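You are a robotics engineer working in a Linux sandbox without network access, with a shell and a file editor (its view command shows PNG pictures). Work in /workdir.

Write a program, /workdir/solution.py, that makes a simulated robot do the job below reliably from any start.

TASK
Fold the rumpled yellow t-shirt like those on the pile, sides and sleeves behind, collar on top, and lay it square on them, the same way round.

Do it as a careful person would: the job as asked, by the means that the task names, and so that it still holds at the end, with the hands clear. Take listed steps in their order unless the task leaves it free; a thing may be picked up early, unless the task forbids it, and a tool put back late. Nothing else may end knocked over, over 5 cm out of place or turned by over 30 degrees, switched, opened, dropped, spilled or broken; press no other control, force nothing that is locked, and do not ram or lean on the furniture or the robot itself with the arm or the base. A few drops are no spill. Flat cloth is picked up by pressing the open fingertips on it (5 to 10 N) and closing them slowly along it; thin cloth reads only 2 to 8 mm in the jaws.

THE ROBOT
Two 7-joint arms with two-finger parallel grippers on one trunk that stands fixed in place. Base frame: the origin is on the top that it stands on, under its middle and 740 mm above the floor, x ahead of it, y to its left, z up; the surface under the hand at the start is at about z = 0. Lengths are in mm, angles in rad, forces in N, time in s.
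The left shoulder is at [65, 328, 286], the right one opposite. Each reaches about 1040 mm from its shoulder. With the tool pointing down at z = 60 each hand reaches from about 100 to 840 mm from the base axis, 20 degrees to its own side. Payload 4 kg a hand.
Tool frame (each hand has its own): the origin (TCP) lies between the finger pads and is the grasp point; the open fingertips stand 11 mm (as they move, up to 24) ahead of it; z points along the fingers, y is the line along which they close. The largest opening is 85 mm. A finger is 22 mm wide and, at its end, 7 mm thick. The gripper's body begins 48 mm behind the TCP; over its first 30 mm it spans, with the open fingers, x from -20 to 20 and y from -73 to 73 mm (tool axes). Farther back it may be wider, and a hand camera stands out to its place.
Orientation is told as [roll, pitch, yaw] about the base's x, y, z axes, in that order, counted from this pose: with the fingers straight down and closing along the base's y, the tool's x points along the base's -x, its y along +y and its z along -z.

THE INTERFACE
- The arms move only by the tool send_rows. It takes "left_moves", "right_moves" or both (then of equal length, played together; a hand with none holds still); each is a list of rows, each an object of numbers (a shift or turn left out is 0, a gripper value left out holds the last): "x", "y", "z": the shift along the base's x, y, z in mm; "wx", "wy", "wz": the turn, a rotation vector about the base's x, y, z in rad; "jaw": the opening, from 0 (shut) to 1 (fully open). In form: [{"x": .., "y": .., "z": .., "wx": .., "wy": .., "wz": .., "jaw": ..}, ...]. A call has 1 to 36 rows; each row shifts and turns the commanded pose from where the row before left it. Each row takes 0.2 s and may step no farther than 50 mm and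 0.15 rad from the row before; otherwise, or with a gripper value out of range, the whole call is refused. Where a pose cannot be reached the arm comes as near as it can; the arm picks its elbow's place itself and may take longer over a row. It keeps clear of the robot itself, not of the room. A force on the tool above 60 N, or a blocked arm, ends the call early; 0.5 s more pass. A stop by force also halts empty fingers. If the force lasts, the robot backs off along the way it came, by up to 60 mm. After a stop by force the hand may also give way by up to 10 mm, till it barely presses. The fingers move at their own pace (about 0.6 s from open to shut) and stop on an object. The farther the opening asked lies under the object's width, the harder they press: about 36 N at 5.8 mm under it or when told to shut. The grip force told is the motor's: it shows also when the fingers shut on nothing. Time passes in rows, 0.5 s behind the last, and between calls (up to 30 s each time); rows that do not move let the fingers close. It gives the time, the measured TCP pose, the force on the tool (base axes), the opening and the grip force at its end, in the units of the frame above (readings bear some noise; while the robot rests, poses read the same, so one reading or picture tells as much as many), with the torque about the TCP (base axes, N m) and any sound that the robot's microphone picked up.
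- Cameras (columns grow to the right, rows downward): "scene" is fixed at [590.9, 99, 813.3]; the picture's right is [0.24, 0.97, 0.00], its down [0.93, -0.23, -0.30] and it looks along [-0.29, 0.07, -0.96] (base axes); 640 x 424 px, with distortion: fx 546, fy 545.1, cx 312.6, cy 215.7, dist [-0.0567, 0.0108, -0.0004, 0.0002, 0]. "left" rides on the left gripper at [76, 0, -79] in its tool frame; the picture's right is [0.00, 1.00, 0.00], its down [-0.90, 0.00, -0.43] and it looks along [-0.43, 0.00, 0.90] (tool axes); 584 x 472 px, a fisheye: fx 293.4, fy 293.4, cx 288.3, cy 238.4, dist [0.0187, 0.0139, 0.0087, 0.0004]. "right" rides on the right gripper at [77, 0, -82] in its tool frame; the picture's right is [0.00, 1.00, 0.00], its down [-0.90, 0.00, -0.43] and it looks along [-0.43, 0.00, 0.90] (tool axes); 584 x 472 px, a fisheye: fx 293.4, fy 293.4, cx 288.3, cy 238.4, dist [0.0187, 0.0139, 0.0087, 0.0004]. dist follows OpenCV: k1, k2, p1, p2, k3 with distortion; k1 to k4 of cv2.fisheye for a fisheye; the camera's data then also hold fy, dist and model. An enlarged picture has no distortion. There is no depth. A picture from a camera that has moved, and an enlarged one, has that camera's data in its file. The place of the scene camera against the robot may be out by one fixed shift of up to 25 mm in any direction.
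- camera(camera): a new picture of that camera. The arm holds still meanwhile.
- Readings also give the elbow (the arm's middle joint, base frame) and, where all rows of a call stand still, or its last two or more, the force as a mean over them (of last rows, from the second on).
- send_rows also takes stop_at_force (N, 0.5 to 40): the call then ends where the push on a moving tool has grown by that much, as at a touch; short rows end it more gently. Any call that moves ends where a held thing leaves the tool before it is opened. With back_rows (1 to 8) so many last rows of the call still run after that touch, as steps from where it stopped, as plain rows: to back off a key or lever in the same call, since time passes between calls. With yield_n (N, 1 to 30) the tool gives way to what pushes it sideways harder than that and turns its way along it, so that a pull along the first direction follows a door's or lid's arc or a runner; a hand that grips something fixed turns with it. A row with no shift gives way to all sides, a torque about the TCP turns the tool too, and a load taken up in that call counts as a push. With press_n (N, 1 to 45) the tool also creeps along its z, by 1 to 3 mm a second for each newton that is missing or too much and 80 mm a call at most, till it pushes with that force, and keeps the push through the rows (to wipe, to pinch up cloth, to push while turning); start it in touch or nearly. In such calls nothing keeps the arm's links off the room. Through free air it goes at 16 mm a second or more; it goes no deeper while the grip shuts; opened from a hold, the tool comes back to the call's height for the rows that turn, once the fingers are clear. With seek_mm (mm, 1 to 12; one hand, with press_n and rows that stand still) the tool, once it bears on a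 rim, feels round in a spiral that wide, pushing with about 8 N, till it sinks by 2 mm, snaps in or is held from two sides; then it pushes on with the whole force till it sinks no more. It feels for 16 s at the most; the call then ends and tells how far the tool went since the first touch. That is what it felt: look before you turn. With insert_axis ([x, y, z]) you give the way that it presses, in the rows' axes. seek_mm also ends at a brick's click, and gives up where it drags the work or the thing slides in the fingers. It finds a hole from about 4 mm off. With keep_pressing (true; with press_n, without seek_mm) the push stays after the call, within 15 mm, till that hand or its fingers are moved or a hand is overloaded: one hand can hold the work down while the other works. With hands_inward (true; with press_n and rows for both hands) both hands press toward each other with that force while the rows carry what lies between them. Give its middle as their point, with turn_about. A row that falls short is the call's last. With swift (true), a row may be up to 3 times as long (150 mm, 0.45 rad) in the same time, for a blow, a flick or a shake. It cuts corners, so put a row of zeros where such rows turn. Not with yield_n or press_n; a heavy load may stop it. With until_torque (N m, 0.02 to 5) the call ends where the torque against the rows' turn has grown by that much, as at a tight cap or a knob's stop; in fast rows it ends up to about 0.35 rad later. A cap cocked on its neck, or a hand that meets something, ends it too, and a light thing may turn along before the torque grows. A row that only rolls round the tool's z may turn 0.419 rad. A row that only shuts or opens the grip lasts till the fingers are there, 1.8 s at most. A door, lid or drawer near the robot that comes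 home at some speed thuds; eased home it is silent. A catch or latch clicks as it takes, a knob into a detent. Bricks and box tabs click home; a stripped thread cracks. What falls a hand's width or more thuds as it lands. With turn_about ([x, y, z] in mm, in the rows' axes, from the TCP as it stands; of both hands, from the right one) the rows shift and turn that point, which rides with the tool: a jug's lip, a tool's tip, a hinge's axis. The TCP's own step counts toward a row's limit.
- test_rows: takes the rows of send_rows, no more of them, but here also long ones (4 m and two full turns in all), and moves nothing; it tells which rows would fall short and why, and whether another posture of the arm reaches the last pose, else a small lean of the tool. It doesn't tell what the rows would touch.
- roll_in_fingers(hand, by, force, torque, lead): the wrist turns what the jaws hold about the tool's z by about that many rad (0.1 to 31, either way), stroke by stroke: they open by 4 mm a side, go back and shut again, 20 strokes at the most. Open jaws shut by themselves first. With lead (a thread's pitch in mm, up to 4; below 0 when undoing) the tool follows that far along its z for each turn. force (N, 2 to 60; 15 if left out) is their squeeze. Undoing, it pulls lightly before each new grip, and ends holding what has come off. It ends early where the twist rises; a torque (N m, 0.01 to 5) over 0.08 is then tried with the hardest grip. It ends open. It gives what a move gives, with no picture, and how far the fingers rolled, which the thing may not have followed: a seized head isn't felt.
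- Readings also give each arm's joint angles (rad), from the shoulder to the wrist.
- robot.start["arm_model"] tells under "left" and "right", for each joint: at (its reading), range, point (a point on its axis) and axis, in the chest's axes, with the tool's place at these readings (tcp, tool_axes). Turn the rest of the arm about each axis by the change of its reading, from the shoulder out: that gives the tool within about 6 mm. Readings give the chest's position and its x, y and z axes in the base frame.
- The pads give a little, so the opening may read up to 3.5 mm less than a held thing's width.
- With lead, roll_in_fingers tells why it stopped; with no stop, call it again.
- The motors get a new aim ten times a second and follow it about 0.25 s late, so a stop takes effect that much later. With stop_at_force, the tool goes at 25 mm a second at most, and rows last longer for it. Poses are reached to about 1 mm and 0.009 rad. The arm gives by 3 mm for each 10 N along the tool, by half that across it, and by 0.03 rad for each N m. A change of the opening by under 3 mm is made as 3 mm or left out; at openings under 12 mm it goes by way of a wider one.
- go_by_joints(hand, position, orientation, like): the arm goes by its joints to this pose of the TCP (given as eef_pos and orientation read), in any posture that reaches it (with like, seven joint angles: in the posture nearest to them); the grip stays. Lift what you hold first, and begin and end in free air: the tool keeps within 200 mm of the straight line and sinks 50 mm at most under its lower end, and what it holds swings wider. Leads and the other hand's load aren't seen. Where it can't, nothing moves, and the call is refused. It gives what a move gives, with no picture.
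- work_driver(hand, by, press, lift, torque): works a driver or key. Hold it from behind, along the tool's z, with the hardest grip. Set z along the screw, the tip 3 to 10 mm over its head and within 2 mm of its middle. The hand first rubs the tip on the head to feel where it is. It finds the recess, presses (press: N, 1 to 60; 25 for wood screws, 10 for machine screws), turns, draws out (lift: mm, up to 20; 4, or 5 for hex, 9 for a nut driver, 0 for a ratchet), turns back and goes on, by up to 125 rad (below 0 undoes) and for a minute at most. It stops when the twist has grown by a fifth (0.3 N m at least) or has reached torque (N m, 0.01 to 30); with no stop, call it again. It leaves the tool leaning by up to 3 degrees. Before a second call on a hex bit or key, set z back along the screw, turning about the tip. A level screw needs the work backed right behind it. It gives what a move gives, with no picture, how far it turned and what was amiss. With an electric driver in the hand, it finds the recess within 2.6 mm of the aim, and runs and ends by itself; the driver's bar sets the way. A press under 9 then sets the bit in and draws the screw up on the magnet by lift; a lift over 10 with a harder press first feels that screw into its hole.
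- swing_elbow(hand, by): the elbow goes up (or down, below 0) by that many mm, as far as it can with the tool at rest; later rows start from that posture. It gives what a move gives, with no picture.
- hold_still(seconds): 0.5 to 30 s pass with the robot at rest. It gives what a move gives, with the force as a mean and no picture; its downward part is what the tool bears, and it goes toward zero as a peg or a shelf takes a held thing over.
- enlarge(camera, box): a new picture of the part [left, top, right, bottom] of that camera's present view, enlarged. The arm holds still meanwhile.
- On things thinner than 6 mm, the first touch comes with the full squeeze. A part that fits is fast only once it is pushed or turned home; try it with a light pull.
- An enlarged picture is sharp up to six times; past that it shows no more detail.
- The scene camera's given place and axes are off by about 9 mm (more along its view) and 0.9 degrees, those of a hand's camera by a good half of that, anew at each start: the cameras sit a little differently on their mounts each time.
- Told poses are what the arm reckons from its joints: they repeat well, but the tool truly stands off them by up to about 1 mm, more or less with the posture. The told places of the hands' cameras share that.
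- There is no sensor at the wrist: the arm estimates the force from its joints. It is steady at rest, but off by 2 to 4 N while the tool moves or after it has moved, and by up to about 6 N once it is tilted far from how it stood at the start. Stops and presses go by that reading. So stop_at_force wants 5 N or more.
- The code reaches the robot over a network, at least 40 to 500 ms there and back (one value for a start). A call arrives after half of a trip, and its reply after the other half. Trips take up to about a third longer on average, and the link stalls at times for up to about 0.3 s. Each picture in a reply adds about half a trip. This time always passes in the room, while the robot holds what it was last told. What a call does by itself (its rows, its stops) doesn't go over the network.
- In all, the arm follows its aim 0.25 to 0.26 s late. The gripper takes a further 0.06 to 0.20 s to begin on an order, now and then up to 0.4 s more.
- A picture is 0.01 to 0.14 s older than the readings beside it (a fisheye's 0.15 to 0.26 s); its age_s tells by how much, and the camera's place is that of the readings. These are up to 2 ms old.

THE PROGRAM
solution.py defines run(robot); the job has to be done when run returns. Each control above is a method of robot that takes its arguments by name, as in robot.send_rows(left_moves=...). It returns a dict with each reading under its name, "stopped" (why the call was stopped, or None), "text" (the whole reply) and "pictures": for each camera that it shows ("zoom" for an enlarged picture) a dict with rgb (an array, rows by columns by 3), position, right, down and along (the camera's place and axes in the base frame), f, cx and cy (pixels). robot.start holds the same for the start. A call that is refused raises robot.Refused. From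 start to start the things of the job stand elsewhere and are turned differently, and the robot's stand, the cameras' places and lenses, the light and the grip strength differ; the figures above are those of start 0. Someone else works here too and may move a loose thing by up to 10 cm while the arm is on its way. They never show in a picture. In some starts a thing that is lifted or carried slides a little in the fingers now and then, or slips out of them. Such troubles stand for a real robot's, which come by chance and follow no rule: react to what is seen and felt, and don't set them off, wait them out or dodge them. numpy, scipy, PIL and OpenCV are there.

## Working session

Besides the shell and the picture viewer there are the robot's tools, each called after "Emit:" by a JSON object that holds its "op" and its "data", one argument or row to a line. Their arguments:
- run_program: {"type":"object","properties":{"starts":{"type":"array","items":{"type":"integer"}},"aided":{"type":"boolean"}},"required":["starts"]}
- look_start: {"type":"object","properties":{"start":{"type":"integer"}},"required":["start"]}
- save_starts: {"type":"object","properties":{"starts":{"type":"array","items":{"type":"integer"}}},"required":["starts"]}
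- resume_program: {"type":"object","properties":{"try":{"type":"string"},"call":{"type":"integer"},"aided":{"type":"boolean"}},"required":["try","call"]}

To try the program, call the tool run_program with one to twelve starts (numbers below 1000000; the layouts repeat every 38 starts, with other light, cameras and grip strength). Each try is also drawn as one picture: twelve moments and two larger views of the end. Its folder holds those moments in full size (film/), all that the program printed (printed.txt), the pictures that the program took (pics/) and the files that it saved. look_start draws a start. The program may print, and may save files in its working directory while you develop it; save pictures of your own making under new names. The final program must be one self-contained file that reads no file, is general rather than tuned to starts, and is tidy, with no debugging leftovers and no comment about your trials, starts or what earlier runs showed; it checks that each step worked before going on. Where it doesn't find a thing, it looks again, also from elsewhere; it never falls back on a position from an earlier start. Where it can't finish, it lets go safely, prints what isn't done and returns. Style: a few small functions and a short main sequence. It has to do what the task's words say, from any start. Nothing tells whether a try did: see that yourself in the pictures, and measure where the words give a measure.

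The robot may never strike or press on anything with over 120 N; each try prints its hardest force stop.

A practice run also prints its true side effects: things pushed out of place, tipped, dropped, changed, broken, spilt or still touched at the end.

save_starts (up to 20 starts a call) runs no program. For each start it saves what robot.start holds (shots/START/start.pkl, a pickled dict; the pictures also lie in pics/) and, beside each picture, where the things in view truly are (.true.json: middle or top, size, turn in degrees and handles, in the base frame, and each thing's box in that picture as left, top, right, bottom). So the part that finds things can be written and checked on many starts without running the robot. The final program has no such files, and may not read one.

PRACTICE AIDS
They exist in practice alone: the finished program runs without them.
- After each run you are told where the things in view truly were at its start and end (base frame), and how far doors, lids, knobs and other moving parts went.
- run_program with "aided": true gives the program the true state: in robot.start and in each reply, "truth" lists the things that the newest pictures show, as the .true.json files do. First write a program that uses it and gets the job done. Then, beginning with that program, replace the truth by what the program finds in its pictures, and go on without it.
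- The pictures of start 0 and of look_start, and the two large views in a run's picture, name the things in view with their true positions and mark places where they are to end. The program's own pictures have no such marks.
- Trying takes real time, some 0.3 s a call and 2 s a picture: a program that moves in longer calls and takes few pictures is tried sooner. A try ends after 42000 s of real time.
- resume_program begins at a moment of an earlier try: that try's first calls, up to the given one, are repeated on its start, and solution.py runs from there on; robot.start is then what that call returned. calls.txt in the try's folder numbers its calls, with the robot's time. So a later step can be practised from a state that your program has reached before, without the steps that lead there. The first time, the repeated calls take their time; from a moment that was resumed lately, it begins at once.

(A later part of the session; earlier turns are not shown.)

Emit:
{"op": "run_program", "data": {
  "starts": [55,231,89,328,329,303,325,306,309,312,320,317],
  "aided": true
}}

```text
start 55: the program ran to its end; ended at 351 s after 127 calls; force stops 0; side effects: none; picture: runs/037_start55/film.png
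truly, at the start (base frame, mm): yellow t-shirt middle [461.0, -48.0, 32.0], its own corners (two of the hem, then the upper outer ends) [[387.0, -20.0, 1.0], [457.0, -42.0, 1.0], [466.0, -158.0, 1.0], [443.0, 45.0, 1.0]], the middle of its top edge [529.0, -103.0, 5.0], 21% lying open; folded green t-shirt middle [487.0, 377.0, 31.0], turned 91.0 degrees; folded blue t-shirt middle [476.0, 384.0, 10.0], turned 89.0 degrees
truly, at the end (base frame, mm): yellow t-shirt middle [505.0, 377.0, 55.0], its own corners (two of the hem, then the upper outer ends) [[445.0, 337.0, 56.0], [422.0, 435.0, 48.0], [490.0, 383.0, 62.0], [493.0, 316.0, 61.0]], the middle of its top edge [379.0, 364.0, 43.0], 30% lying open; folded green t-shirt middle [487.0, 377.0, 31.0], turned 91.0 degrees; folded blue t-shirt middle [476.0, 384.0, 10.0], turned 89.0 degrees

start 231: the program ran to its end; ended at 318 s after 137 calls; force stops 0; side effects: none; picture: runs/037_start231/film.png
truly, at the start (base frame, mm): yellow t-shirt middle [535.0, -74.0, 32.0], its own corners (two of the hem, then the upper outer ends) [[487.0, -11.0, 1.0], [534.0, -67.0, 1.0], [480.0, -170.0, 1.0], [568.0, 14.0, 1.0]], the middle of its top edge [563.0, -157.0, 5.0], 21% lying open; folded green t-shirt middle [752.0, 205.0, 31.0], turned 46.0 degrees; folded blue t-shirt middle [750.0, 218.0, 10.0], turned 44.0 degrees
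truly, at the end (base frame, mm): yellow t-shirt middle [769.0, 201.0, 55.0], its own corners (two of the hem, then the upper outer ends) [[671.0, 206.0, 47.0], [782.0, 279.0, 55.0], [753.0, 246.0, 49.0], [741.0, 207.0, 47.0]], the middle of its top edge [674.0, 293.0, 43.0], 32% lying open

start 89: the program ran to its end; ended at 337 s after 129 calls; force stops 0; side effects: none; picture: runs/037_start89/film.png
truly, at the start (base frame, mm): yellow t-shirt middle [541.0, -187.0, 32.0], its own corners (two of the hem, then the upper outer ends) [[511.0, -113.0, 1.0], [542.0, -179.0, 1.0], [463.0, -265.0, 1.0], [596.0, -110.0, 1.0]], the middle of its top edge [546.0, -274.0, 5.0], 21% lying open
truly, at the end (base frame, mm): yellow t-shirt middle [887.0, -214.0, 54.0], its own corners (two of the hem, then the upper outer ends) [[815.0, -160.0, 46.0], [946.0, -131.0, 46.0], [970.0, -123.0, 50.0], [851.0, -185.0, 47.0]], the middle of its top edge [853.0, -94.0, 46.0], 30% lying open

start 328: the program ran to its end; ended at 639 s after 230 calls; force stops 0; side effects: none; picture: runs/037_start328/film.png
truly, at the start (base frame, mm): yellow t-shirt middle [602.0, -162.0, 32.0], its own corners (two of the hem, then the upper outer ends) [[569.0, -90.0, 1.0], [603.0, -155.0, 1.0], [528.0, -244.0, 1.0], [654.0, -83.0, 1.0]], the middle of its top edge [611.0, -248.0, 5.0], 21% lying open
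truly, at the end (base frame, mm): yellow t-shirt middle [980.0, -179.0, 60.0], its own corners (two of the hem, then the upper outer ends) [[951.0, -125.0, 56.0], [993.0, -155.0, 43.0], [963.0, -106.0, 43.0], [944.0, -154.0, 60.0]], the middle of its top edge [1010.0, -71.0, 46.0], 24% lying open
Not done: the shirt does not come to lie flat

start 329: the program ran to its end; ended at 311 s after 128 calls; force stops 0; side effects: none; picture: runs/037_start329/film.png
truly, at the start (base frame, mm): yellow t-shirt middle [460.0, -14.0, 32.0], its own corners (two of the hem, then the upper outer ends) [[409.0, 47.0, 1.0], [459.0, -6.0, 1.0], [411.0, -113.0, 1.0], [489.0, 76.0, 1.0]], the middle of its top edge [493.0, -94.0, 5.0], 21% lying open; folded green t-shirt middle [681.0, 276.0, 31.0], turned 46.0 degrees; folded blue t-shirt middle [679.0, 289.0, 10.0], turned 44.0 degrees
truly, at the end (base frame, mm): yellow t-shirt middle [694.0, 265.0, 55.0], its own corners (two of the hem, then the upper outer ends) [[608.0, 283.0, 52.0], [691.0, 339.0, 49.0], [678.0, 305.0, 47.0], [646.0, 285.0, 57.0]], the middle of its top edge [599.0, 350.0, 43.0], 31% lying open

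start 303: the program ran to its end; ended at 391 s after 142 calls; force stops 0; side effects: none; picture: runs/037_start303/film.png
truly, at the start (base frame, mm): yellow t-shirt middle [331.0, 132.0, 32.0], its own corners (two of the hem, then the upper outer ends) [[296.0, 204.0, 1.0], [331.0, 140.0, 1.0], [259.0, 48.0, 1.0], [380.0, 213.0, 1.0]], the middle of its top edge [343.0, 46.0, 5.0], 21% lying open; folded green t-shirt middle [611.0, 346.0, 31.0], turned 46.0 degrees; folded blue t-shirt middle [608.0, 359.0, 10.0], turned 44.0 degrees
truly, at the end (base frame, mm): yellow t-shirt middle [630.0, 337.0, 57.0], its own corners (two of the hem, then the upper outer ends) [[582.0, 351.0, 43.0], [638.0, 406.0, 43.0], [592.0, 367.0, 49.0], [613.0, 394.0, 54.0]], the middle of its top edge [540.0, 440.0, 43.0], 30% lying open; folded green t-shirt middle [611.0, 346.0, 31.0], turned 46.0 degrees; folded blue t-shirt middle [608.0, 359.0, 10.0], turned 44.0 degrees

start 325: the program ran to its end; ended at 383 s after 137 calls; force stops 0; side effects: none; picture: runs/037_start325/film.png
truly, at the start (base frame, mm): yellow t-shirt middle [405.0, 216.0, 32.0], its own corners (two of the hem, then the upper outer ends) [[357.0, 279.0, 1.0], [405.0, 224.0, 1.0], [351.0, 120.0, 1.0], [438.0, 305.0, 1.0]], the middle of its top edge [434.0, 134.0, 5.0], 20% lying open; folded green t-shirt middle [681.0, 417.0, 31.0], turned 46.0 degrees; folded blue t-shirt middle [679.0, 430.0, 10.0], turned 44.0 degrees
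truly, at the end (base frame, mm): yellow t-shirt middle [688.0, 418.0, 57.0], its own corners (two of the hem, then the upper outer ends) [[590.0, 438.0, 46.0], [669.0, 497.0, 47.0], [724.0, 454.0, 56.0], [666.0, 475.0, 64.0]], the middle of its top edge [612.0, 513.0, 41.0], 29% lying open

start 306: the program ran to its end; ended at 1580 s after 559 calls; force stops 0; side effects: none; picture: runs/037_start306/film.png
truly, at the start (base frame, mm): yellow t-shirt middle [310.0, 95.0, 32.0], its own corners (two of the hem, then the upper outer ends) [[237.0, 127.0, 1.0], [305.0, 101.0, 1.0], [308.0, -16.0, 1.0], [296.0, 188.0, 1.0]], the middle of its top edge [374.0, 36.0, 5.0], 21% lying open; folded green t-shirt middle [540.0, 276.0, 31.0], turned 46.0 degrees; folded blue t-shirt middle [538.0, 289.0, 10.0], turned 44.0 degrees
truly, at the end (base frame, mm): yellow t-shirt middle [555.0, 262.0, 57.0], its own corners (two of the hem, then the upper outer ends) [[462.0, 240.0, 47.0], [518.0, 324.0, 49.0], [531.0, 330.0, 59.0], [516.0, 298.0, 49.0]], the middle of its top edge [479.0, 362.0, 43.0], 29% lying open; folded green t-shirt middle [540.0, 276.0, 31.0], turned 46.0 degrees; folded blue t-shirt middle [538.0, 289.0, 10.0], turned 44.0 degrees

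start 309: the program ran to its end; ended at 553 s after 213 calls; force stops 0; side effects: none; picture: runs/037_start309/film.png
truly, at the start (base frame, mm): yellow t-shirt middle [294.0, 77.0, 32.0], its own corners (two of the hem, then the upper outer ends) [[233.0, 128.0, 1.0], [292.0, 84.0, 1.0], [262.0, -29.0, 1.0], [307.0, 171.0, 1.0]], the middle of its top edge [340.0, 3.0, 5.0], 21% lying open; folded green t-shirt middle [540.0, 346.0, 31.0], turned 46.0 degrees; folded blue t-shirt middle [538.0, 359.0, 10.0], turned 44.0 degrees
truly, at the end (base frame, mm): yellow t-shirt middle [553.0, 338.0, 55.0], its own corners (two of the hem, then the upper outer ends) [[474.0, 363.0, 56.0], [537.0, 429.0, 46.0], [535.0, 394.0, 52.0], [488.0, 346.0, 58.0]], the middle of its top edge [469.0, 429.0, 43.0], 29% lying open; folded green t-shirt middle [540.0, 346.0, 31.0], turned 46.0 degrees; folded blue t-shirt middle [538.0, 359.0, 10.0], turned 44.0 degrees

start 312: the program ran to its end; ended at 630 s after 224 calls; force stops 0; side effects: none; picture: runs/037_start312/film.png
truly, at the start (base frame, mm): yellow t-shirt middle [415.0, -3.0, 32.0], its own corners (two of the hem, then the upper outer ends) [[336.0, -8.0, 1.0], [408.0, 1.0, 1.0], [465.0, -101.0, 1.0], [359.0, 74.0, 1.0]], the middle of its top edge [499.0, -25.0, 5.0], 20% lying open; folded green t-shirt middle [387.0, 377.0, 31.0], turned 91.0 degrees; folded blue t-shirt middle [376.0, 384.0, 10.0], turned 89.0 degrees
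truly, at the end (base frame, mm): yellow t-shirt middle [411.0, 381.0, 55.0], its own corners (two of the hem, then the upper outer ends) [[327.0, 320.0, 47.0], [336.0, 428.0, 50.0], [359.0, 348.0, 55.0], [413.0, 370.0, 54.0]], the middle of its top edge [289.0, 385.0, 43.0], 29% lying open; folded green t-shirt middle [387.0, 377.0, 31.0], turned 92.0 degrees; folded blue t-shirt middle [376.0, 384.0, 10.0], turned 89.0 degrees

start 320: the program ran to its end; ended at 840 s after 316 calls; force stops 0; side effects: none; picture: runs/037_start320/film.png
truly, at the start (base frame, mm): yellow t-shirt middle [430.0, 25.0, 32.0], its own corners (two of the hem, then the upper outer ends) [[356.0, 53.0, 1.0], [426.0, 31.0, 1.0], [436.0, -85.0, 1.0], [411.0, 118.0, 1.0]], the middle of its top edge [498.0, -29.0, 5.0], 21% lying open; folded green t-shirt middle [387.0, 377.0, 31.0], turned 91.0 degrees; folded blue t-shirt middle [376.0, 384.0, 10.0], turned 89.0 degrees
truly, at the end (base frame, mm): yellow t-shirt middle [399.0, 382.0, 59.0], its own corners (two of the hem, then the upper outer ends) [[379.0, 296.0, 54.0], [385.0, 472.0, 48.0], [392.0, 415.0, 45.0], [317.0, 298.0, 49.0]], the middle of its top edge [265.0, 382.0, 35.0], 32% lying open; folded green t-shirt middle [387.0, 377.0, 31.0], turned 91.0 degrees; folded blue t-shirt middle [376.0, 384.0, 10.0], turned 89.0 degrees

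start 317: the program ran to its end; ended at 788 s after 280 calls; force stops 0; side effects: none; picture: runs/037_start317/film.png
truly, at the start (base frame, mm): yellow t-shirt middle [541.0, -187.0, 32.0], its own corners (two of the hem, then the upper outer ends) [[511.0, -113.0, 1.0], [542.0, -179.0, 1.0], [463.0, -265.0, 1.0], [596.0, -110.0, 1.0]], the middle of its top edge [546.0, -274.0, 5.0], 21% lying open
truly, at the end (base frame, mm): yellow t-shirt middle [901.0, -216.0, 56.0], its own corners (two of the hem, then the upper outer ends) [[814.0, -201.0, 45.0], [959.0, -127.0, 47.0], [929.0, -168.0, 52.0], [824.0, -175.0, 47.0]], the middle of its top edge [857.0, -93.0, 43.0], 31% lying open
```

```bash
cd /workdir/dev; cat p0_debug.py p2_motion.py
```

```text
import time as _time  #D
_T0 = _time.time(); _N = [0]; _E = [0]; CFG = {}  #D
def log(*a):  #D
    with open('log.txt', 'a') as f: print(*[np.round(x, 2).tolist() if isinstance(x, (np.ndarray, float)) else x for x in a], file=f)  #D
def show(name, pic, mask=None, marks=(), z=4):  #D
    im = from_above(pic, pic['rgb'], z, cv2.INTER_LINEAR)[..., ::-1].copy()  #D
    if mask is not None: cv2.drawContours(im, cv2.findContours(mask.astype('u1'), cv2.RETR_EXTERNAL, cv2.CHAIN_APPROX_NONE)[0], -1, (255, 0, 0), 1)  #D
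    for m in marks: cv2.circle(im, tuple(int(v) for v in ((np.array(m)[:2] - ORIGIN) / CELL)[::-1]), 3, (0, 0, 255), -1)  #D
    c = np.argwhere(mask).mean(0).astype(int) if mask is not None and mask.any() else np.array([330, 400])  #D
    im = np.pad(im, ((160, 160), (160, 160), (0, 0)))[c[0]:c[0] + 320, c[1]:c[1] + 320][::-1, ::-1]  #D
    _N[0] += 1; cv2.imwrite(f'd{_N[0]:02d}_{name}.png', im)  #D
def truth(tag, r):  #D
    for t in r.get('truth', []):  #D
        log('   TRUE', tag, *[f'{k}={v}' for k, v in t.items() if k not in ('box', 'tilt')])  #D
def show_bench(b, pics):  #D
    im = np.zeros((*SHAPE, 3), 'u1')  #D
    for p in pics[::-1]:  #D
        ok = from_above(p, p['labels'], 0) > 0; im[ok] = from_above(p, p['rgb'], 0, cv2.INTER_LINEAR)[ok][..., ::-1]  #D
    im[abs(b.room_map) < 3] = (0, 0, 255); im[abs(b.pile.distance(GRID)) < 2] = (255, 0, 255)  #D
    h = np.array([[0, 158], [262, 158], [270, 205], [385, 160], [428, 60], [412, 0.]]); h = turned(np.vstack([h, (h * [1, -1])[::-1]]), b.site[2]) + b.site[:2]  #D
    cv2.polylines(im, [((h - ORIGIN) / CELL)[:, ::-1].astype('i4')], True, (255, 0, 0), 2)  #D
    _N[0] += 1; cv2.imwrite(f'd{_N[0]:02d}_bench.png', im[60:700, 80:720][::-1, ::-1])  #D
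def end_pictures(arms, pile):  #D
    pic = arms.picture('left'); u, v = project(pic, np.r_[pile.middle, pile.top][None]); r = pic['f'] * 170 / length(pic['position'] - np.r_[pile.middle, 50])  #D
    box = [int(max(0, u[0] - r)), int(max(0, v[0] - r)), int(min(583, u[0] + r)), int(min(471, v[0] + r))]  #D
    _E[0] += 1; cv2.imwrite(f'z_end{_E[0]}.png', arms.robot.enlarge(camera='left', box=box)['pictures']['zoom']['rgb'][..., ::-1])  #D
    out = unit(pile.middle - arms.arm['right'].foot); side = left_of(pile.up); side = side * np.sign(side @ out); d = unit(side + 0.4 * out)  #D
    if arms.travel({'right': pose(pile.middle - 240 * d, 70, heading(d) + np.pi, 1.1 * d, 1)}):  #D
        pic = arms.picture('right'); u, v = project(pic, np.r_[pile.middle, pile.top][None]); r = pic['f'] * 160 / length(pic['position'] - np.r_[pile.middle, 50])  #D
        box = [int(max(0, u[0] - r)), int(max(0, v[0] - r * 0.55)), int(min(583, u[0] + r)), int(min(471, v[0] + r * 0.55))]  #D
        cv2.imwrite(f'z_side{_E[0]}.png', arms.robot.enlarge(camera='right', box=box)['pictures']['zoom']['rgb'][..., ::-1])  #D
    arms.travel({})  #D
VARIANTS = [{}]  #D
def configure(robot):  #D
    CFG.update(VARIANTS[variant(robot) % len(VARIANTS)]); log('cfg', CFG)  #D
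def resumed(robot):  #D
    R = CFG['resume']; robot.start.update(R['start']); arms = Arms(robot)  #D
    for h in HANDS: arms.camera_error[h] = np.array(R[h])  #D
    b = Bench.__new__(Bench); b.arms = arms; b.room_map = np.full(SHAPE, 500.); b.pile = arms.pile = p = Pile.__new__(Pile)  #D
    p.middle = np.array(R['pile'][:2]); p.width, p.long, p.top = R['pile'][2:5]; p.up = toward(np.radians(R['pile'][5])); b.check_pile = lambda s: 0  #D
    s = Shirt.__new__(Shirt); s.arms = arms; s.place = np.array(R['half']) / [1, 1, 57.3]; s.see(s.point([320, 0]), 10); s.place = ahead(s.place, s.ends(0)[0])  #D
    stack(b, s)  #D
    with suppress(Trouble): inspect(b, s)  #D
def probe(arms, tag, paths):  #D
    a, b = (arms.at(h)[:3] for h in paths); f = frame_between(np.array([a[:2], b[:2]])); r = arms.robot.camera(camera='scene'); _N[0] += 1  #D
    cv2.imwrite(f'p{_N[0]:02d}_{tag}.png', r['pictures']['scene']['rgb'][..., ::-1]); T = [t for t in r.get('truth', []) if 'yellow' in t['name']]  #D
    if CFG['probe'] > 1: [cv2.imwrite(f'q{_N[0]:02d}_{tag}_{h}.png', arms.robot.camera(camera=h)['pictures'][h]['rgb'][..., ::-1]) for h in HANDS]  #D
    if not T: T = [t for t in arms.robot.camera(camera='left').get('truth', []) if 'yellow' in t['name']]  #D
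    for t in T: log('probe', tag, 'hands z', a[2], b[2], *[[*turned(np.array(p[:2]) - f[:2], -f[2]).round().astype(int).tolist(), int(p[2])] for p in [*t['own_corners'], t['neck'], t['centre']]])  #D
def probed(bench, paths, stroke):  #D
    arms = bench.arms; probe(arms, 'pinched', paths)  #D
    for tag, i, j in (('lifted', 0, 2), ('over', 1, 5), ('touch', 4, 6), ('mid', 5, 7), ('down', 6, 9)):  #D
        follow(arms, {h: p[i:j] for h, p in paths.items()}, 30); probe(arms, tag, paths)  #D
    let_go(arms, paths, stroke); probe(arms, 'free', paths)  #D


# ---------------------------------------------------------------- the arms

TIP = 24
LEAST_SPAN = 262
MOST_ROLL = 2.8


class Trouble(Exception):
    """A step went wrong; the shirt has to be looked at afresh."""


class Missed(Trouble):
    """A pinch got no cloth, so the shirt lies much as it did."""


class OutOfReach(Exception):
    """The job can't be finished, however often it is begun again."""


def pose(xy, z, yaw=0.0, lean=(0.0, 0.0), jaw=0.0):
    """An aim for a hand's fingertips, or an array of them. lean is the fingers' level direction, as long as their tilt."""
    xy, lean = np.asarray(xy, float), np.asarray(lean, float)
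    return np.stack(np.broadcast_arrays(xy[..., 0], xy[..., 1], z, yaw, lean[..., 0], lean[..., 1], jaw), -1)


def turn_of(aim):
    tilt = np.stack([aim[..., 5], -aim[..., 4], 0 * aim[..., 3]], -1)
    return Rotation.from_rotvec(tilt) * Rotation.from_rotvec(aim[..., 3:4] * [0, 0, 1])


def raised(level, angle):
    """The direction that rises by an angle from a level one."""
    return np.concatenate([unit(level) * np.cos(angle)[..., None], np.sin(angle)[..., None]], -1)


def pointing(aim):
    return raised(aim[..., 4:6], length(aim[..., 4:6]) - np.pi / 2)


def between(a, b, shares):
    return a[..., None, :] + (b - a)[..., None, :] * np.array(shares)[:, None]


class Arm:
    """The build of one arm: what it reaches and where its links then are, with the elbow up."""

    def __init__(self, start, hand):
        model = start['arm_model'][hand]
        joints = np.array(model['point'])
        self.shoulder = np.r_[joints[0, :2], joints[1, 2]] + start['chest position']
        self.foot, self.side = self.shoulder[:2], np.sign(self.shoulder[1])
        self.upper, self.fore, self.hand = length(np.diff([*joints[1::2], model['tcp']], axis=0)) + [0, 0, TIP]

    def elbow_and_wrist(self, aims):
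        wrist = aims[..., :3] - self.hand * pointing(aims)
        out = wrist - self.shoulder
        span = length(out)
        kink = np.arccos(np.clip((span ** 2 + self.upper ** 2 - self.fore ** 2) / (2 * span * self.upper), -1, 1))
        return self.shoulder + self.upper * raised(out[..., :2], np.arcsin(out[..., 2] / span) + kink), wrist

    def shortfall(self, aims):
        """By about how many mm each aim lies beyond what shoulder, elbow and wrist allow."""
        elbow, wrist = self.elbow_and_wrist(aims)
        span = length(wrist - self.shoulder)
        bend = np.arccos(np.clip(np.sum(unit(wrist - elbow) * pointing(aims), -1), -1, 1))
        return np.maximum.reduce([span - (self.upper + self.fore - 17), LEAST_SPAN - span, 300 * (bend - 1.8)])

    def within_reach(self, aims):
        """The aims, each leant from or toward the shoulder as little as reaching it takes."""
        flat = aims.reshape(-1, 7).copy()
        cramped = length(self.elbow_and_wrist(flat)[1] - self.shoulder) < LEAST_SPAN
        step = pose([0, 0], 0, lean=unit(flat[:, :2] - self.foot) * np.where(cramped, -0.015, 0.025)[:, None])
        short = self.shortfall(flat)
        leaning = np.flatnonzero(short > 0)
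        while len(leaning):
            less = self.shortfall(flat[leaning] + step[leaning])
            gain = less < short[leaning] - 0.3
            leaning, less = leaning[gain], less[gain]
            flat[leaning] += step[leaning]
            short[leaning] = less
            leaning = leaning[less > 0]
        return flat.reshape(aims.shape)

    def yaw_range(self, aims):
        """The middle of the yaws that the wrist allows, and their reach to either side; a bent elbow adds to it."""
        out = self.elbow_and_wrist(aims)[1] - self.shoulder
        swing = np.interp(length(out), [560, 690, 720], [0.75, 0.4, 0.33])
        return heading(out) + np.pi - self.side * swing / 2, MOST_ROLL + swing / 2

    def spine(self, aims):
        """Points along the arm, from the fingers back."""
        elbow, wrist = self.elbow_and_wrist(aims)
        return np.concatenate([between(aims[..., :3], wrist, [0.2, 0.5, 0.75, 1]),
                               between(wrist, elbow, [0.25, 0.5, 0.75, 1]),
                               between(elbow, self.shoulder, [0.25, 0.5, 0.75])], -2)


class Arms:
    """Both arms: their readings, moves through lists of aims, and their cameras."""

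    def __init__(self, robot):
        self.robot, self.now = robot, robot.start
        self.arm = {h: Arm(robot.start, h) for h in HANDS}
        self.posts = np.array([robot.start['chest position'][:2], *(a.foot for a in self.arm.values())])
        self.jaw = dict.fromkeys(HANDS, 1.0)
        self.camera_error = {h: np.zeros(6) for h in HANDS}
        self.pile, self.table = None, np.zeros(SHAPE, bool)

    def turn(self, hand):
        return Rotation.from_euler('xyz', self.now[hand + '_orientation'])

    def at(self, hand, shift=(0, 0, 0), jaw=None):
        """The hand's present pose as an aim, with the given changes."""
        fingers = self.turn(hand).apply([0, 0, -1])
        place = self.now[hand + '_eef_pos'] + TIP * fingers + shift
        aim = pose(place[:2], place[2], 0, unit(fingers[:2]) * np.arccos(min(-fingers[2], 1)),
                   self.jaw[hand] if jaw is None else jaw)
        forearm = self.arm[hand].elbow_and_wrist(aim)[1] - shift - self.now[hand + '_elbow']
        about = heading(forearm) + np.pi - self.arm[hand].side * self.now[hand + '_joint angles'][6]
        aim[3] = about + wrap((turn_of(aim).inv() * self.turn(hand)).as_rotvec()[2] - about)
        return aim

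    def span(self):
        return length(self.at('left')[:2] - self.at('right')[:2])

    def holds(self, hand, thickness=1.0):
        return self.jaw[hand] == 0 and self.now[hand + '_gripper_width'] > thickness

    def rows(self, legs, step):
        """Rows that take the hands through the legs, each a dict with an aim for every hand that moves."""
        last = {h: self.at(h) for h in legs[0]}
        sent, rows = dict(last), {h: [] for h in last}
        for leg in legs:
            fine = np.array([[sent[h], *self.arm[h].within_reach(np.linspace(last[h], leg[h], 41)[1:])] for h in leg])
            change = np.diff(fine, axis=1)
            effort = np.maximum(length(change[..., :3]) / step, (abs(change[..., 3]) + length(change[..., 4:6])) / 0.145)
            done = np.r_[0, np.cumsum(effort.max(0) + 1e-6)]
            marks = np.linspace(0, done[-1], int(done[-1]) + 2)
            for h, path in zip(leg, fine):
                path = np.column_stack([np.interp(marks, done, column) for column in path.T])
                steps = np.hstack([np.diff(path[:, :3] - TIP * pointing(path), axis=0),
                                   (turn_of(path[1:]) * turn_of(path[:-1]).inv()).as_rotvec()])
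                rows[h] += [dict(zip(('x', 'y', 'z', 'wx', 'wy', 'wz', 'jaw'), map(float, [*s, leg[h][6]]))) for s in steps]
                sent[h], last[h] = path[-1], leg[h]
        return rows

    def move(self, *legs, step=46, **options):
        """Go through the legs; tells whether the hands got to the end."""
        rows = self.rows(legs, step)
        for h, aim in legs[-1].items():
            self.jaw[h] = aim[6]
        for first in range(0, len(rows[next(iter(rows))]), 36):
            self.now = self.robot.send_rows(**{h + '_moves': r[first:first + 36] for h, r in rows.items()}, **options)
            self.note(len(rows[next(iter(rows))][first:first + 36]))  #D
            if self.now['stopped'] or 'out of reach' in self.now['text']:
                return False
        return True

    def note(self, n=0):  #D
        import inspect; r = self.now  #D
        extra = [l[:230] for l in r['text'].split('\n') if not l.startswith(('left_', 'right_', 'chest', 'time', 'left joints', 'right joints'))]  #D
        log(f"  {inspect.stack()[2].function}[{n}] t={r['time']} r={_time.time() - _T0:.0f}", *[f"{h[0]}:{np.round(r[h + '_eef_pos']).astype(int).tolist()} F{np.round(r[h + '_wrist_force']).astype(int).tolist()} w{r[h + '_gripper_width']} q{r[h + '_joint angles'][2]:.1f},{r[h + '_joint angles'][6]:.1f}" for h in HANDS], *extra)  #D

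    def rest_aim(self, hand):
        return pose(self.arm[hand].foot * [1, 1.15] + [330, 0], 376, np.pi, jaw=1)

    def drawn_back(self, hand, aim):
        """An aim part of the way toward rest, with the wrist wound no farther."""
        back = aim + np.array([0.4, 0.4, 0.4, 0, 0.4, 0.4, 0]) * (self.rest_aim(hand) - aim)
        before, after = self.arm[hand].yaw_range(np.array([aim, back]))[0]
        roll = max(abs(aim[3] - before), 2)
        back[3] = np.clip(back[3], after - roll, after + roll)
        return back

    def travel(self, aims):
        """Take the hands to their aims, or to rest; they draw apart on the way, to turn clear of each other."""
        aims = {h: aims.get(h, self.rest_aim(h)) for h in HANDS}
        legs = [{h: self.drawn_back(h, aim) for h, aim in end.items()} for end in ({h: self.at(h) for h in HANDS}, aims)]
        return self.move(*legs, aims, aims, aims) or self.move(aims, aims, aims)

    def unwind(self):
        """Bring both arms into a posture with the elbow up and the last joint free to turn either way."""
        for hand in HANDS:
            with suppress(self.robot.Refused):
                self.now = self.robot.go_by_joints(hand=hand, position=(self.rest_aim(hand)[:3] + [0, 0, TIP]).tolist(),
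                                                   orientation=[0, 0, np.pi], like=[0, 0.3, 0, 1.4, 0, 1.4, 0])

    def straighten(self):
        """Unwind the arms where an elbow has drifted to the side."""
        if max(abs(self.now[h + '_joint angles'][2]) for h in HANDS) > CFG.get('drift', 0.5):
            self.travel({})
            self.unwind()

    def picture(self, hand):
        """A labelled picture from the hand's camera, with the robot's own links blanked out."""
        reply = self.robot.camera(camera=hand)
        self.seen = reply  #D
        pic = corrected(reply['pictures'][hand], self.camera_error[hand])
        pic.update(hand=hand, labels=label(pic))
        links = [[[*self.posts[0], 0], [*self.posts[0], 600]]]
        for h, arm in self.arm.items():
            joints = [[*arm.foot, 0], arm.shoulder, self.now[h + '_elbow'], arm.elbow_and_wrist(self.at(h))[1]]
            links += zip(joints, joints[1:] + [self.at(h)[:3]] * (h != hand))
        points = np.vstack([np.linspace(a, b, 12) for a, b in links])
        for u, v, far in zip(*project(pic, points), length(points - pic['position'])):
            if u != -99:
                cv2.circle(pic['labels'], (int(u), int(v)), int(pic['f'] * 62 / far), UNSEEN, -1)
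        return pic


# ---------------------------------------------------------------- choosing how to move

PINCH_HEIGHT = 5


def best_yaws(arm, path, other):
    """The yaws along a path and their cost, with the hand the way round that suits its wrist and the other hand."""
    free, most = arm.yaw_range(path)
    off = path[..., 3] - free
    middle = (off.max(-1, keepdims=True) + off.min(-1, keepdims=True)) / 2
    rolls = np.array([off - middle + wrap(middle + flip) for flip in (0, np.pi)])
    over = rolls - np.clip(rolls, -most, most)
    twist = np.where(abs(over[..., :1]) > abs(over[..., -1:]), over[..., :1], over[..., -1:])
    yaws = free + np.clip(rolls - twist, -most, most)
    cost = excess(abs(twist[..., 0]), 0.5) + excess(abs(over).max(-1), 0.6) + excess(abs(rolls).max(-1) - 1.4, 2)
    if other is not None:
        gap = (other - path)[..., :2]
        camera = yaws + np.pi - heading(gap)
        cost += excess(100 * np.cos(camera) + 50 * abs(np.sin(camera)) - length(gap) / 2, 8).max(-1)
    return np.where((cost[0] < cost[1])[..., None], *yaws), cost.min(0)


def fitted(arms, wishes):
    """The hands' paths as the arms can follow them, and how awkward that is; under about 3 is easy."""
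    paths = {h: arms.arm[h].within_reach(wish) for h, wish in wishes.items()}
    spines = {h: arms.arm[h].spine(path) for h, path in paths.items()}
    cost = 0
    for hand, path in paths.items():
        path[..., 3], yaw_cost = best_yaws(arms.arm[hand], path, next((p for h, p in paths.items() if h != hand), None))
        forced = length(path[..., 4:6] - wishes[hand][..., 4:6])
        cost += yaw_cost + excess(forced[..., 0], 0.25) + excess(forced[..., -1], 0.6) + excess(forced.max(-1), 1.0)
        cost += excess(arms.arm[hand].shortfall(path).max(-1), 4) + excess(70 - path[..., 0].min(-1), 20)
        to_posts = length(spines[hand][..., None, :2] - arms.posts)
        cost += excess(125 - to_posts[..., 0].min((-1, -2)), 15) + excess(140 - to_posts[..., :3, 1:].min((-1, -2, -3)), 15)
        if arms.pile:
            way = between(path[..., :-1, :3], path[..., 1:, :3], [0, 0.5, 1])
            cost += excess(np.minimum(50 - arms.pile.distance(way[..., :2]), arms.pile.top + 3 - way[..., 2]).max((-1, -2)), 4)
    if len(paths) == 2:
        gaps = length(spines['left'][..., :, None, :] - spines['right'][..., None, :, :]).min(-1)
        apart = length(paths['left'][..., :2] - paths['right'][..., :2])[..., None]
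        for wanted, scale in ((175, 14), (260, 90)):
            cost += excess((np.clip(apart - 5, 125, wanted) - gaps).max((-1, -2)), scale)
    return paths, cost


def ways(arms, track):
    """Both ways to share a track's grips out among the hands. A track holds aims by station and by grip."""
    return [fitted(arms, {h: track[..., i, :] for i, h in enumerate(hands[:track.shape[-2]])})
            for hands in (HANDS, HANDS[::-1])]


def awkward(arms, track):
    return np.minimum(*(cost for _, cost in ways(arms, track)))


def easiest(arms, track):
    return min(ways(arms, track), key=lambda way: way[1])[0]


def placed(track, place):
    """A track given in a frame of its own, in the base frame. A place is x, y and a heading, or an array of them."""
    place = place[..., None, None, :]
    return pose(turned(track[..., :2], place[..., 2]) + place[..., :2], track[..., 2], track[..., 3] + place[..., 2],
                turned(track[..., 4:6], place[..., 2]))


def ahead(place, distance, turn=0.0):
    """The place that lies that far along a place's x, turned by an angle."""
    return np.concatenate([place[..., :2] + toward(place[..., 2]) * distance, place[..., 2:] + turn], -1)


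def folding(grips, ends, outs, land, stations=7):
    """A track that takes each grip, pinched along its outward direction, over in an arch to its end."""
    way = ends - grips
    t = np.linspace(0, 1, stations)[:, None]
    z = PINCH_HEIGHT + (land - PINCH_HEIGHT) * t + 0.375 * length(way) * np.sin(np.pi * t)
    return pose(grips + way * (1 - np.cos(np.pi * t[..., None])) / 2, z, heading(outs) + np.pi / 2,
                -CFG.get('fold_lean', 0.4) * t[..., None] * unit(way))


def carrying(grips, outs, start, end, lay):
    """A track that lifts cloth by grips fixed in a frame, takes the frame from start to end and lays the cloth down
    behind it. lay tells for the last stations how far short of the end they are, their height and their backward lean."""
    start, end = np.broadcast_arrays(start, end)
    end = np.concatenate([end[..., :2], start[..., 2:] + wrap(end[..., 2:] - start[..., 2:])], -1)
    back, z, lean = np.transpose(lay)
    z, lean = np.r_[PINCH_HEIGHT, [z[0] + 15] * 3, z], np.r_[np.array([0, 0, 1 / 3, 2 / 3]) * lean[0], lean]
    places = np.stack([ahead(end, -distance) for distance in back], -2)
    places = np.concatenate([between(start, places[..., 0, :], [0, 0, 1 / 3, 2 / 3]), places], -2)
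    held = pose(grips, z[:, None], heading(outs) + np.pi / 2, lean[:, None, None] * [-1, 0])
    return placed(held[:, None], places)[..., 0, :, :]


def shirt_lay(hang, run, lean, spare=0):
    """The stations that lay down cloth of a hanging length, or longer by spare, while the hands go on by run."""
    return [[run + 30 + spare, hang + 6 + spare, 0], [run - 10, hang - 39, 0.2 * lean], [run / 2, hang - run / 2 - 9, 0.6 * lean],
            [30, hang - run + 21, lean], [0, 8, lean]]


def packet_lay(hang, floor):
    lean, bow, drag = CFG.get('lean', 0.6), CFG.get('bow', 28), CFG.get('drag', 2)
    return [[hang + drag + 22, floor + hang + 30, lean], [hang + drag, floor + hang - 2, lean],
            [0.6 * hang, floor + 0.6 * hang + bow, lean], [28, floor + 20 + bow, lean], [0, floor + CFG.get('high', 24), lean]]
```

```bash
cd /workdir/dev; cat p3_look.py p4_plan.py
```

```text
# ---------------------------------------------------------------- looking

LOOK_HEIGHT = 450
SURVEY = np.array([[400.0, 0], [700, 0], [480, 330], [480, -330]])


def look(arms, spot):
    """A picture from each hand, with both pointing at the table beside a spot."""
    spot = np.maximum(spot * max(1, 400 / length(spot)), [250, -330])
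    forward = unit(sum(unit(spot - arm.foot) for arm in arms.arm.values()))
    tilt = np.arange(0, 0.9, 0.02)
    views = {}
    for hand, side in zip(HANDS, (130, -130)):
        target = spot + side * left_of(forward)
        out = unit(target - arms.arm[hand].foot)
        aims = pose(target - LOOK_HEIGHT * np.sin(tilt)[:, None] * out, LOOK_HEIGHT * np.cos(tilt),
                    np.pi + heading(forward), tilt[:, None] * out, 1)
        views[hand] = aims[np.argmin(arms.arm[hand].shortfall(aims))]
    arms.straighten()
    arms.travel(views)
    return [arms.picture(h) for h in HANDS]


def label_maps(pics, heights):
    return np.array([[from_above(pic, pic['labels'], z) for pic in pics] for z in np.atleast_1d(heights)])


def shirt_patch(pics, heights, table):
    """Where some picture shows the shirt at all of the heights, and none shows the table or the pile.
    Glare on the table counts as the shirt where the pictures agree on it."""
    maps = label_maps(pics, heights)
    bright = np.array([[solid(np.isin(view, (GLARE, YELLOW))) for view in views] for views in maps])
    shown = (maps == YELLOW).all(0).any(0) | bright.all((0, 1)) & table
    return blob(shown & ~np.any((maps >= WOOD) & ~bright, (0, 1)))


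def pile_patch(pics, z, table):
    maps = label_maps(pics, z)[0]
    return blob((maps == PILE).any(0) & (maps != WOOD).all(0) & table)


def find(arms, thing, spot, z):
    """Pictures from above the shirt or the pile and its patch; it is sought at the spot, then all over the table."""
    for spot in [spot, *SURVEY]:
        for _ in range(3):
            pics = look(arms, spot)
            mask = (shirt_patch if thing == 'shirt' else pile_patch)(pics, z, arms.table)
            if area(mask) < 4000:
                break
            if length(GRID[mask].mean(0) - spot) < 70:
                return pics, mask
            spot = GRID[mask].mean(0)
    raise Trouble(f'the {thing} is not to be seen')


def look_turned(arms, hand, spot):
    """Two pictures down on to the table near a spot, with the hand turned far to either side."""
    foot = arms.arm[hand].foot
    eye = foot + unit(spot - foot) * np.clip(length(spot - foot), 330, 470)
    for yaw in heading(eye - foot) + np.pi + np.array([-1.5, 1.5]):
        arms.travel({hand: pose(eye + 76 * toward(yaw), 396, yaw, jaw=1)})
        yield arms.picture(hand)


def table_room(pics, posts):
    """A map of how far each point lies inside the table's edge."""
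    maps = label_maps(pics, 0)[0]
    top = np.sum(maps >= WOOD, 0) > np.sum(maps == OTHER, 0)
    top = blob(cv2.morphologyEx(top.astype('u1'), cv2.MORPH_OPEN, np.ones((15, 15), 'u1')))
    cells = np.vstack([np.argwhere(top), (posts - [60, 0] - ORIGIN) / CELL])
    top = cv2.fillConvexPoly(np.zeros(SHAPE, 'u1'), cv2.convexHull(cells[:, ::-1].astype('i4')), 1)
    return CELL * (ndimage.distance_transform_edt(top) - ndimage.distance_transform_edt(1 - top))


class Pile:
    """The top shirt of the pile: its middle, size and height, and the direction in which its collar lies."""

    def __init__(self, arms, spot, z=30):
        pics, mask = find(arms, 'pile', spot, z)

        def share_shown(pic):
            return np.mean(from_above(pic, pic['labels'], z)[mask] == PILE)
        if min(map(share_shown, pics)) < 0.85:
            pics = sorted(pics + look(arms, spot - [0, np.copysign(220, spot[1])]), key=share_shown)[-2:]
        tops = []
        for pic in pics:
            hue = hsv_of(pic)[0]
            usual = np.median(from_above(pic, hue, z)[mask])
            tops.append(((pic['labels'] == PILE) & (abs(hue - usual) < 35)).astype('u1'))
        heights = np.arange(20.0, 110, 4)
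        pairs = [[(from_above(p, t, z) > 0) & arms.table for p, t in zip(pics, tops)] for z in heights]
        best = np.argmax([(a & b).sum() / max((a | b).sum(), 1) for a, b in pairs])
        points = GRID[blob(pairs[best][0] & pairs[best][1])]
        if len(points) * CELL ** 2 < 15000:
            raise Trouble('the pile is not clearly to be seen')
        middle, size, angle = cv2.minAreaRect(points.astype('f4'))
        axis = toward(np.radians(angle) + np.pi / 2 * (size[1] > size[0]))
        self.middle, self.width, self.long = np.array(middle), min(size) + 3 * CELL, max(size) + 4 * CELL
        along = (points - self.middle) @ axis
        self.up = axis * np.sign(np.sum(along < along.min() + 20) - np.sum(along > along.max() - 20))
        self.top = heights[best] + 8
        log('pile', self.middle, self.width, self.long, self.top, np.degrees(heading(self.up)))  #D

    def distance(self, points):
        d = points - self.middle
        return np.maximum(abs(d @ self.up) - self.long / 2, abs(d @ left_of(self.up)) - self.width / 2)


class Shirt:
    """The shirt as last seen, in a frame at the middle of its hem: x toward the collar, y across."""

    def __init__(self, arms):
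        self.arms, self.place = arms, np.zeros(3)
        self.see(SURVEY[0])

    def see(self, spot=None, z=4):
        self.pics, self.mask = find(self.arms, 'shirt', self.middle if spot is None else spot, z)
        self.middle, self.outline = GRID[self.mask].mean(0), outline(self.mask)
        name = __import__('inspect').stack()[1].function.strip('_'); show(name, self.pics[0], self.mask, z=np.mean(z)); truth(name, {'truth': [t for t in self.arms.seen.get('truth', []) if 'yellow' in t['name']]})  #D

    @property
    def rim(self):
        return turned(self.outline - self.place[:2], -self.place[2])

    def point(self, local):
        return self.place[:2] + turned(np.asarray(local, float), self.place[2])

    def edges(self, level):
        """The right and the left edge at that distance from the hem."""
        cut = self.rim[abs(self.rim[:, 0] - level) < 4, 1]
        return np.array([cut.min(), cut.max()]) if len(cut) else np.zeros(2)

    def ends(self, across):
        """How far along the cloth begins and ends at that distance from its middle line."""
        cut = self.rim[abs(self.rim[:, 1] - across) < 8, 0]
        return np.array([cut.min(), cut.max()]) if len(cut) else np.zeros(2)

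    def find_hem(self, width, room, depth=100):
        """Set the frame at the squarest end of about that width on the table; tells how well it fills a rectangle."""
        points, best = GRID[self.mask], 0
        for up in toward(np.radians(np.arange(0, 360, 1.5))):
            along, across = self.outline @ up, self.outline @ left_of(up)
            end = across[along < along.min() + depth]
            origin = up * along.min() + left_of(up) * (end.min() + end.max()) / 2
            fill = np.sum(points @ up < along.min() + depth) * CELL ** 2 / (depth * np.ptp(end))
            if abs(np.ptp(end) / width - 1) < 0.15 and room(origin) > 10 and fill > best:
                best, self.place = fill, np.r_[origin, heading(up)]
        log('hem', best, self.place * [1, 1, 57.3], self.edges(100), self.rim[:, 0].max())  #D
        return best

    def align(self, levels, middles):
        """Set the frame's x on a line through the given middles, and its origin on the hem."""
        slope, offset = np.polyfit(levels, middles, 1)
        self.place = np.r_[self.point([0, offset]), self.place[2] + np.arctan(slope)]
        self.place = ahead(self.place, self.rim[abs(self.rim[:, 1]) < 60, 0].min())

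    def shows_print(self, z=4):
        """Whether the dark print on the chest, which marks the front, is to be seen."""
        local = turned(GRID - self.place[:2], -self.place[2])
        inside = ndimage.binary_erosion(ndimage.binary_closing(self.mask, iterations=12), iterations=2)
        inside &= (abs(local[..., 1]) < 70) & (abs(local[..., 0] - 270) < 90)
        pic = max(self.pics, key=lambda p: np.sum(from_above(p, p['labels'], z)[inside] == YELLOW))
        green = from_above(pic, pic['rgb'][..., 1].astype('f4'), z, cv2.INTER_LINEAR)
        dark = inside & (from_above(pic, pic['labels'], z) != YELLOW) & (green < 0.8 * np.median(green[self.mask]))
        log('print', float(area(dark)))  #D
        return area(dark) > 500


# ---------------------------------------------------------------- where to work

SIDES = np.array([-1.0, 1.0])
OUTWARD = np.outer(SIDES, [0, 1])
BITE = 36
NIP = 14
TAB = 42
INSET = 34


class Bench:
    """The table, the pile, and the site at which the shirt is best spread out and folded."""

    def __init__(self, arms, room, pile):
        self.arms, self.room_map, self.pile = arms, room, pile
        arms.pile = pile
        self.half, self.long = 0.85 * pile.width, 1.92 * pile.long
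        self.site = self.best_place(self.flat_room, self.folding_cost)

    def check_pile(self, shirt):
        """Look at the pile again, unless the shirt hides it; if it has been moved, choose a new site."""
        before = self.pile
        if before.distance(GRID[shirt.mask]).min() > 0:
            self.pile = self.arms.pile = Pile(self.arms, before.middle)
        if length(self.pile.middle - before.middle) > 20:
            self.site = self.best_place(self.flat_room, self.folding_cost)

    def room(self, points):
        cells = np.clip(((points - ORIGIN) / CELL).astype(int), 0, np.array(SHAPE) - 1)
        return self.room_map[cells[..., 0], cells[..., 1]]

    def clear(self, points):
        """Whether cloth at these points can be pinched, away from the table's edge and the pile."""
        return (self.room(points) > 15) & (self.pile.distance(points) > 38)

    def floor(self, points):
        """The height of what cloth lies on at these points."""
        return np.where(self.pile.distance(points) < 25, self.pile.top + 6, 0)

    def crowding(self, place, shape, edge_give, pile_give):
        """How badly a shape, given by its left half in shirt sizes, lies over the table's edge or on other things."""
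        half = np.array(shape) * [self.long, self.half]
        points = turned(np.vstack([half, half * [1, -1]]), place[..., 2:]) + place[..., None, :2]
        things = np.vstack([self.arms.posts, self.pile.middle])
        box = np.array([half[:, 0].max() / 2, self.half])
        gaps = np.minimum((abs(turned(things - place[..., None, :2], -place[..., 2:]) - box * [1, 0]) - box).max(-1),
                          length(points[..., None, :] - things).min(-2))
        return (excess(25 - self.room(points), np.tile(edge_give, 2)).sum(-1)
                + excess(60 - self.pile.distance(points), np.tile(pile_give, 2)).max(-1) + excess(80 - gaps.min(-1), 15))

    def flat_room(self, place):
        shape = [[0, 0], [0, 1], [0.2, 1], [0.4, 1], [0.6, 1], [0.68, 1.25], [0.76, 1.4], [0.88, 1], [1, 0.35]]
        return self.crowding(place, shape, [30, 15, 40, 40, 25, 9, 70, 70, 110], [8, 8, 12, 15, 15, 25, 25, 15, 15])

    def hem_room(self, place):
        shape = [[0, 0], [0, 1.2], [0.2, 1.1], [0.35, 1], [0.45, 1.4], [0.6, 1.4], [0.6, 0.6], [0.6, 0]]
        return self.crowding(place, shape, [30, 12, 40, 50, 110, 130, 50, 14], [15] * 8)

    def best_place(self, room, cost):
        """Search for the place of the hem and the collar's direction with the least crowding and cost."""
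        chance = np.random.default_rng(0)
        places = chance.uniform([80, -500, -np.pi], [850, 500, np.pi], (30000, 3))
        to_shoulders = [length(places[:, :2] - arm.foot) for arm in self.arms.arm.values()]
        places = places[np.argsort(room(places) + excess(np.max(to_shoulders, 0) - 720, 50), kind='stable')[:1000]]
        for spread in (50, 25, 12, 6):
            places = places[np.argsort(room(places) + cost(places))[:12]]
            places = np.vstack([places, chance.normal(np.repeat(places, 20, 0), [spread, spread, spread / 250])])
        total = room(places) + cost(places)
        log('place', places[np.argmin(total)] * [1, 1, 57.3], 'room', float(room(places)[np.argmin(total)]), 'total', float(total.min()))  #D
        return places[np.argmin(total)]

    def open_track(self, start, width, place):
        """The track that lays the shirt, held by its sleeves in the frame start, with its hem at a place."""
        run = CFG.get('run', 0.5) * self.long
        return carrying(OUTWARD * width / 2, OUTWARD, start, ahead(place, run), shirt_lay(0.7 * self.long, run, 0, 65))[..., 1:, :, :]

    def hem_track(self, start, place, width=None):
        """The track that takes the hem's corners, with the frame start between them, and lays the shirt at a place."""
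        grips = OUTWARD * (self.half - 0.7 * NIP if width is None else width / 2)
        return carrying(grips, OUTWARD + [1, 0], ahead(start, 0, np.pi), ahead(place, NIP, np.pi),
                        shirt_lay(self.long - 6, self.long - 6, CFG.get('tilt', 0.2)))

    def packet_track(self, fold, size, face_up=False):
        """The track that takes the packet by its fold, at that frame, and lays it face up on the pile."""
        long, width = size
        tab, depth = CFG.get('tab', TAB), CFG.get('depth', 14)
        grips = OUTWARD * (width / 2 - INSET)
        end = ahead(np.r_[self.pile.middle, heading(-self.pile.up)], long / 2 - tab + CFG.get('shift', 22))
        return carrying(grips, grips * 0 + [-1, 0], ahead(fold, depth, np.pi * face_up), end, packet_lay(long - tab, self.pile.top))

    def folding_cost(self, place, parts=False):
        """How awkward all steps from laying the shirt out to stacking it are at a place."""
        line = self.pile.width / 2
        steps = [self.hem_track(place, place)[..., :3:-1, :, :]]
        for side in SIDES:
            grips = np.array([[30, self.half - BITE], [0.66 * self.long, 1.05 * self.half]]) * [1, side]
            steps.append(placed(folding(grips, grips * [1, -1] + [0, 2 * line * side], grips * 0 + [0, 1], 10, 4), place))
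        grips = OUTWARD * (line - INSET) + [BITE, 0]
        steps.append(placed(folding(grips, grips + [0.76 * self.long, 0], grips * 0 + [1, 0], 18, 4), place))
        steps.append(self.packet_track(ahead(place, self.long - self.pile.long), (self.pile.long, 2 * line)))
        if parts: return [awkward(self.arms, step) for step in steps]  #D
        return sum(awkward(self.arms, step) for step in steps)

    def regrip_cost(self, place):
        """How awkward it is to take the shirt on to the site from a place, if its hem lands a little to either side."""
        places = [ahead(ahead(ahead(place, -20, np.pi / 2), side), 0, -np.pi / 2) for side in (-30, 30)]
        return sum(awkward(self.arms, self.hem_track(start, self.site)[..., :5, :, :]) for start in places) / 2
```

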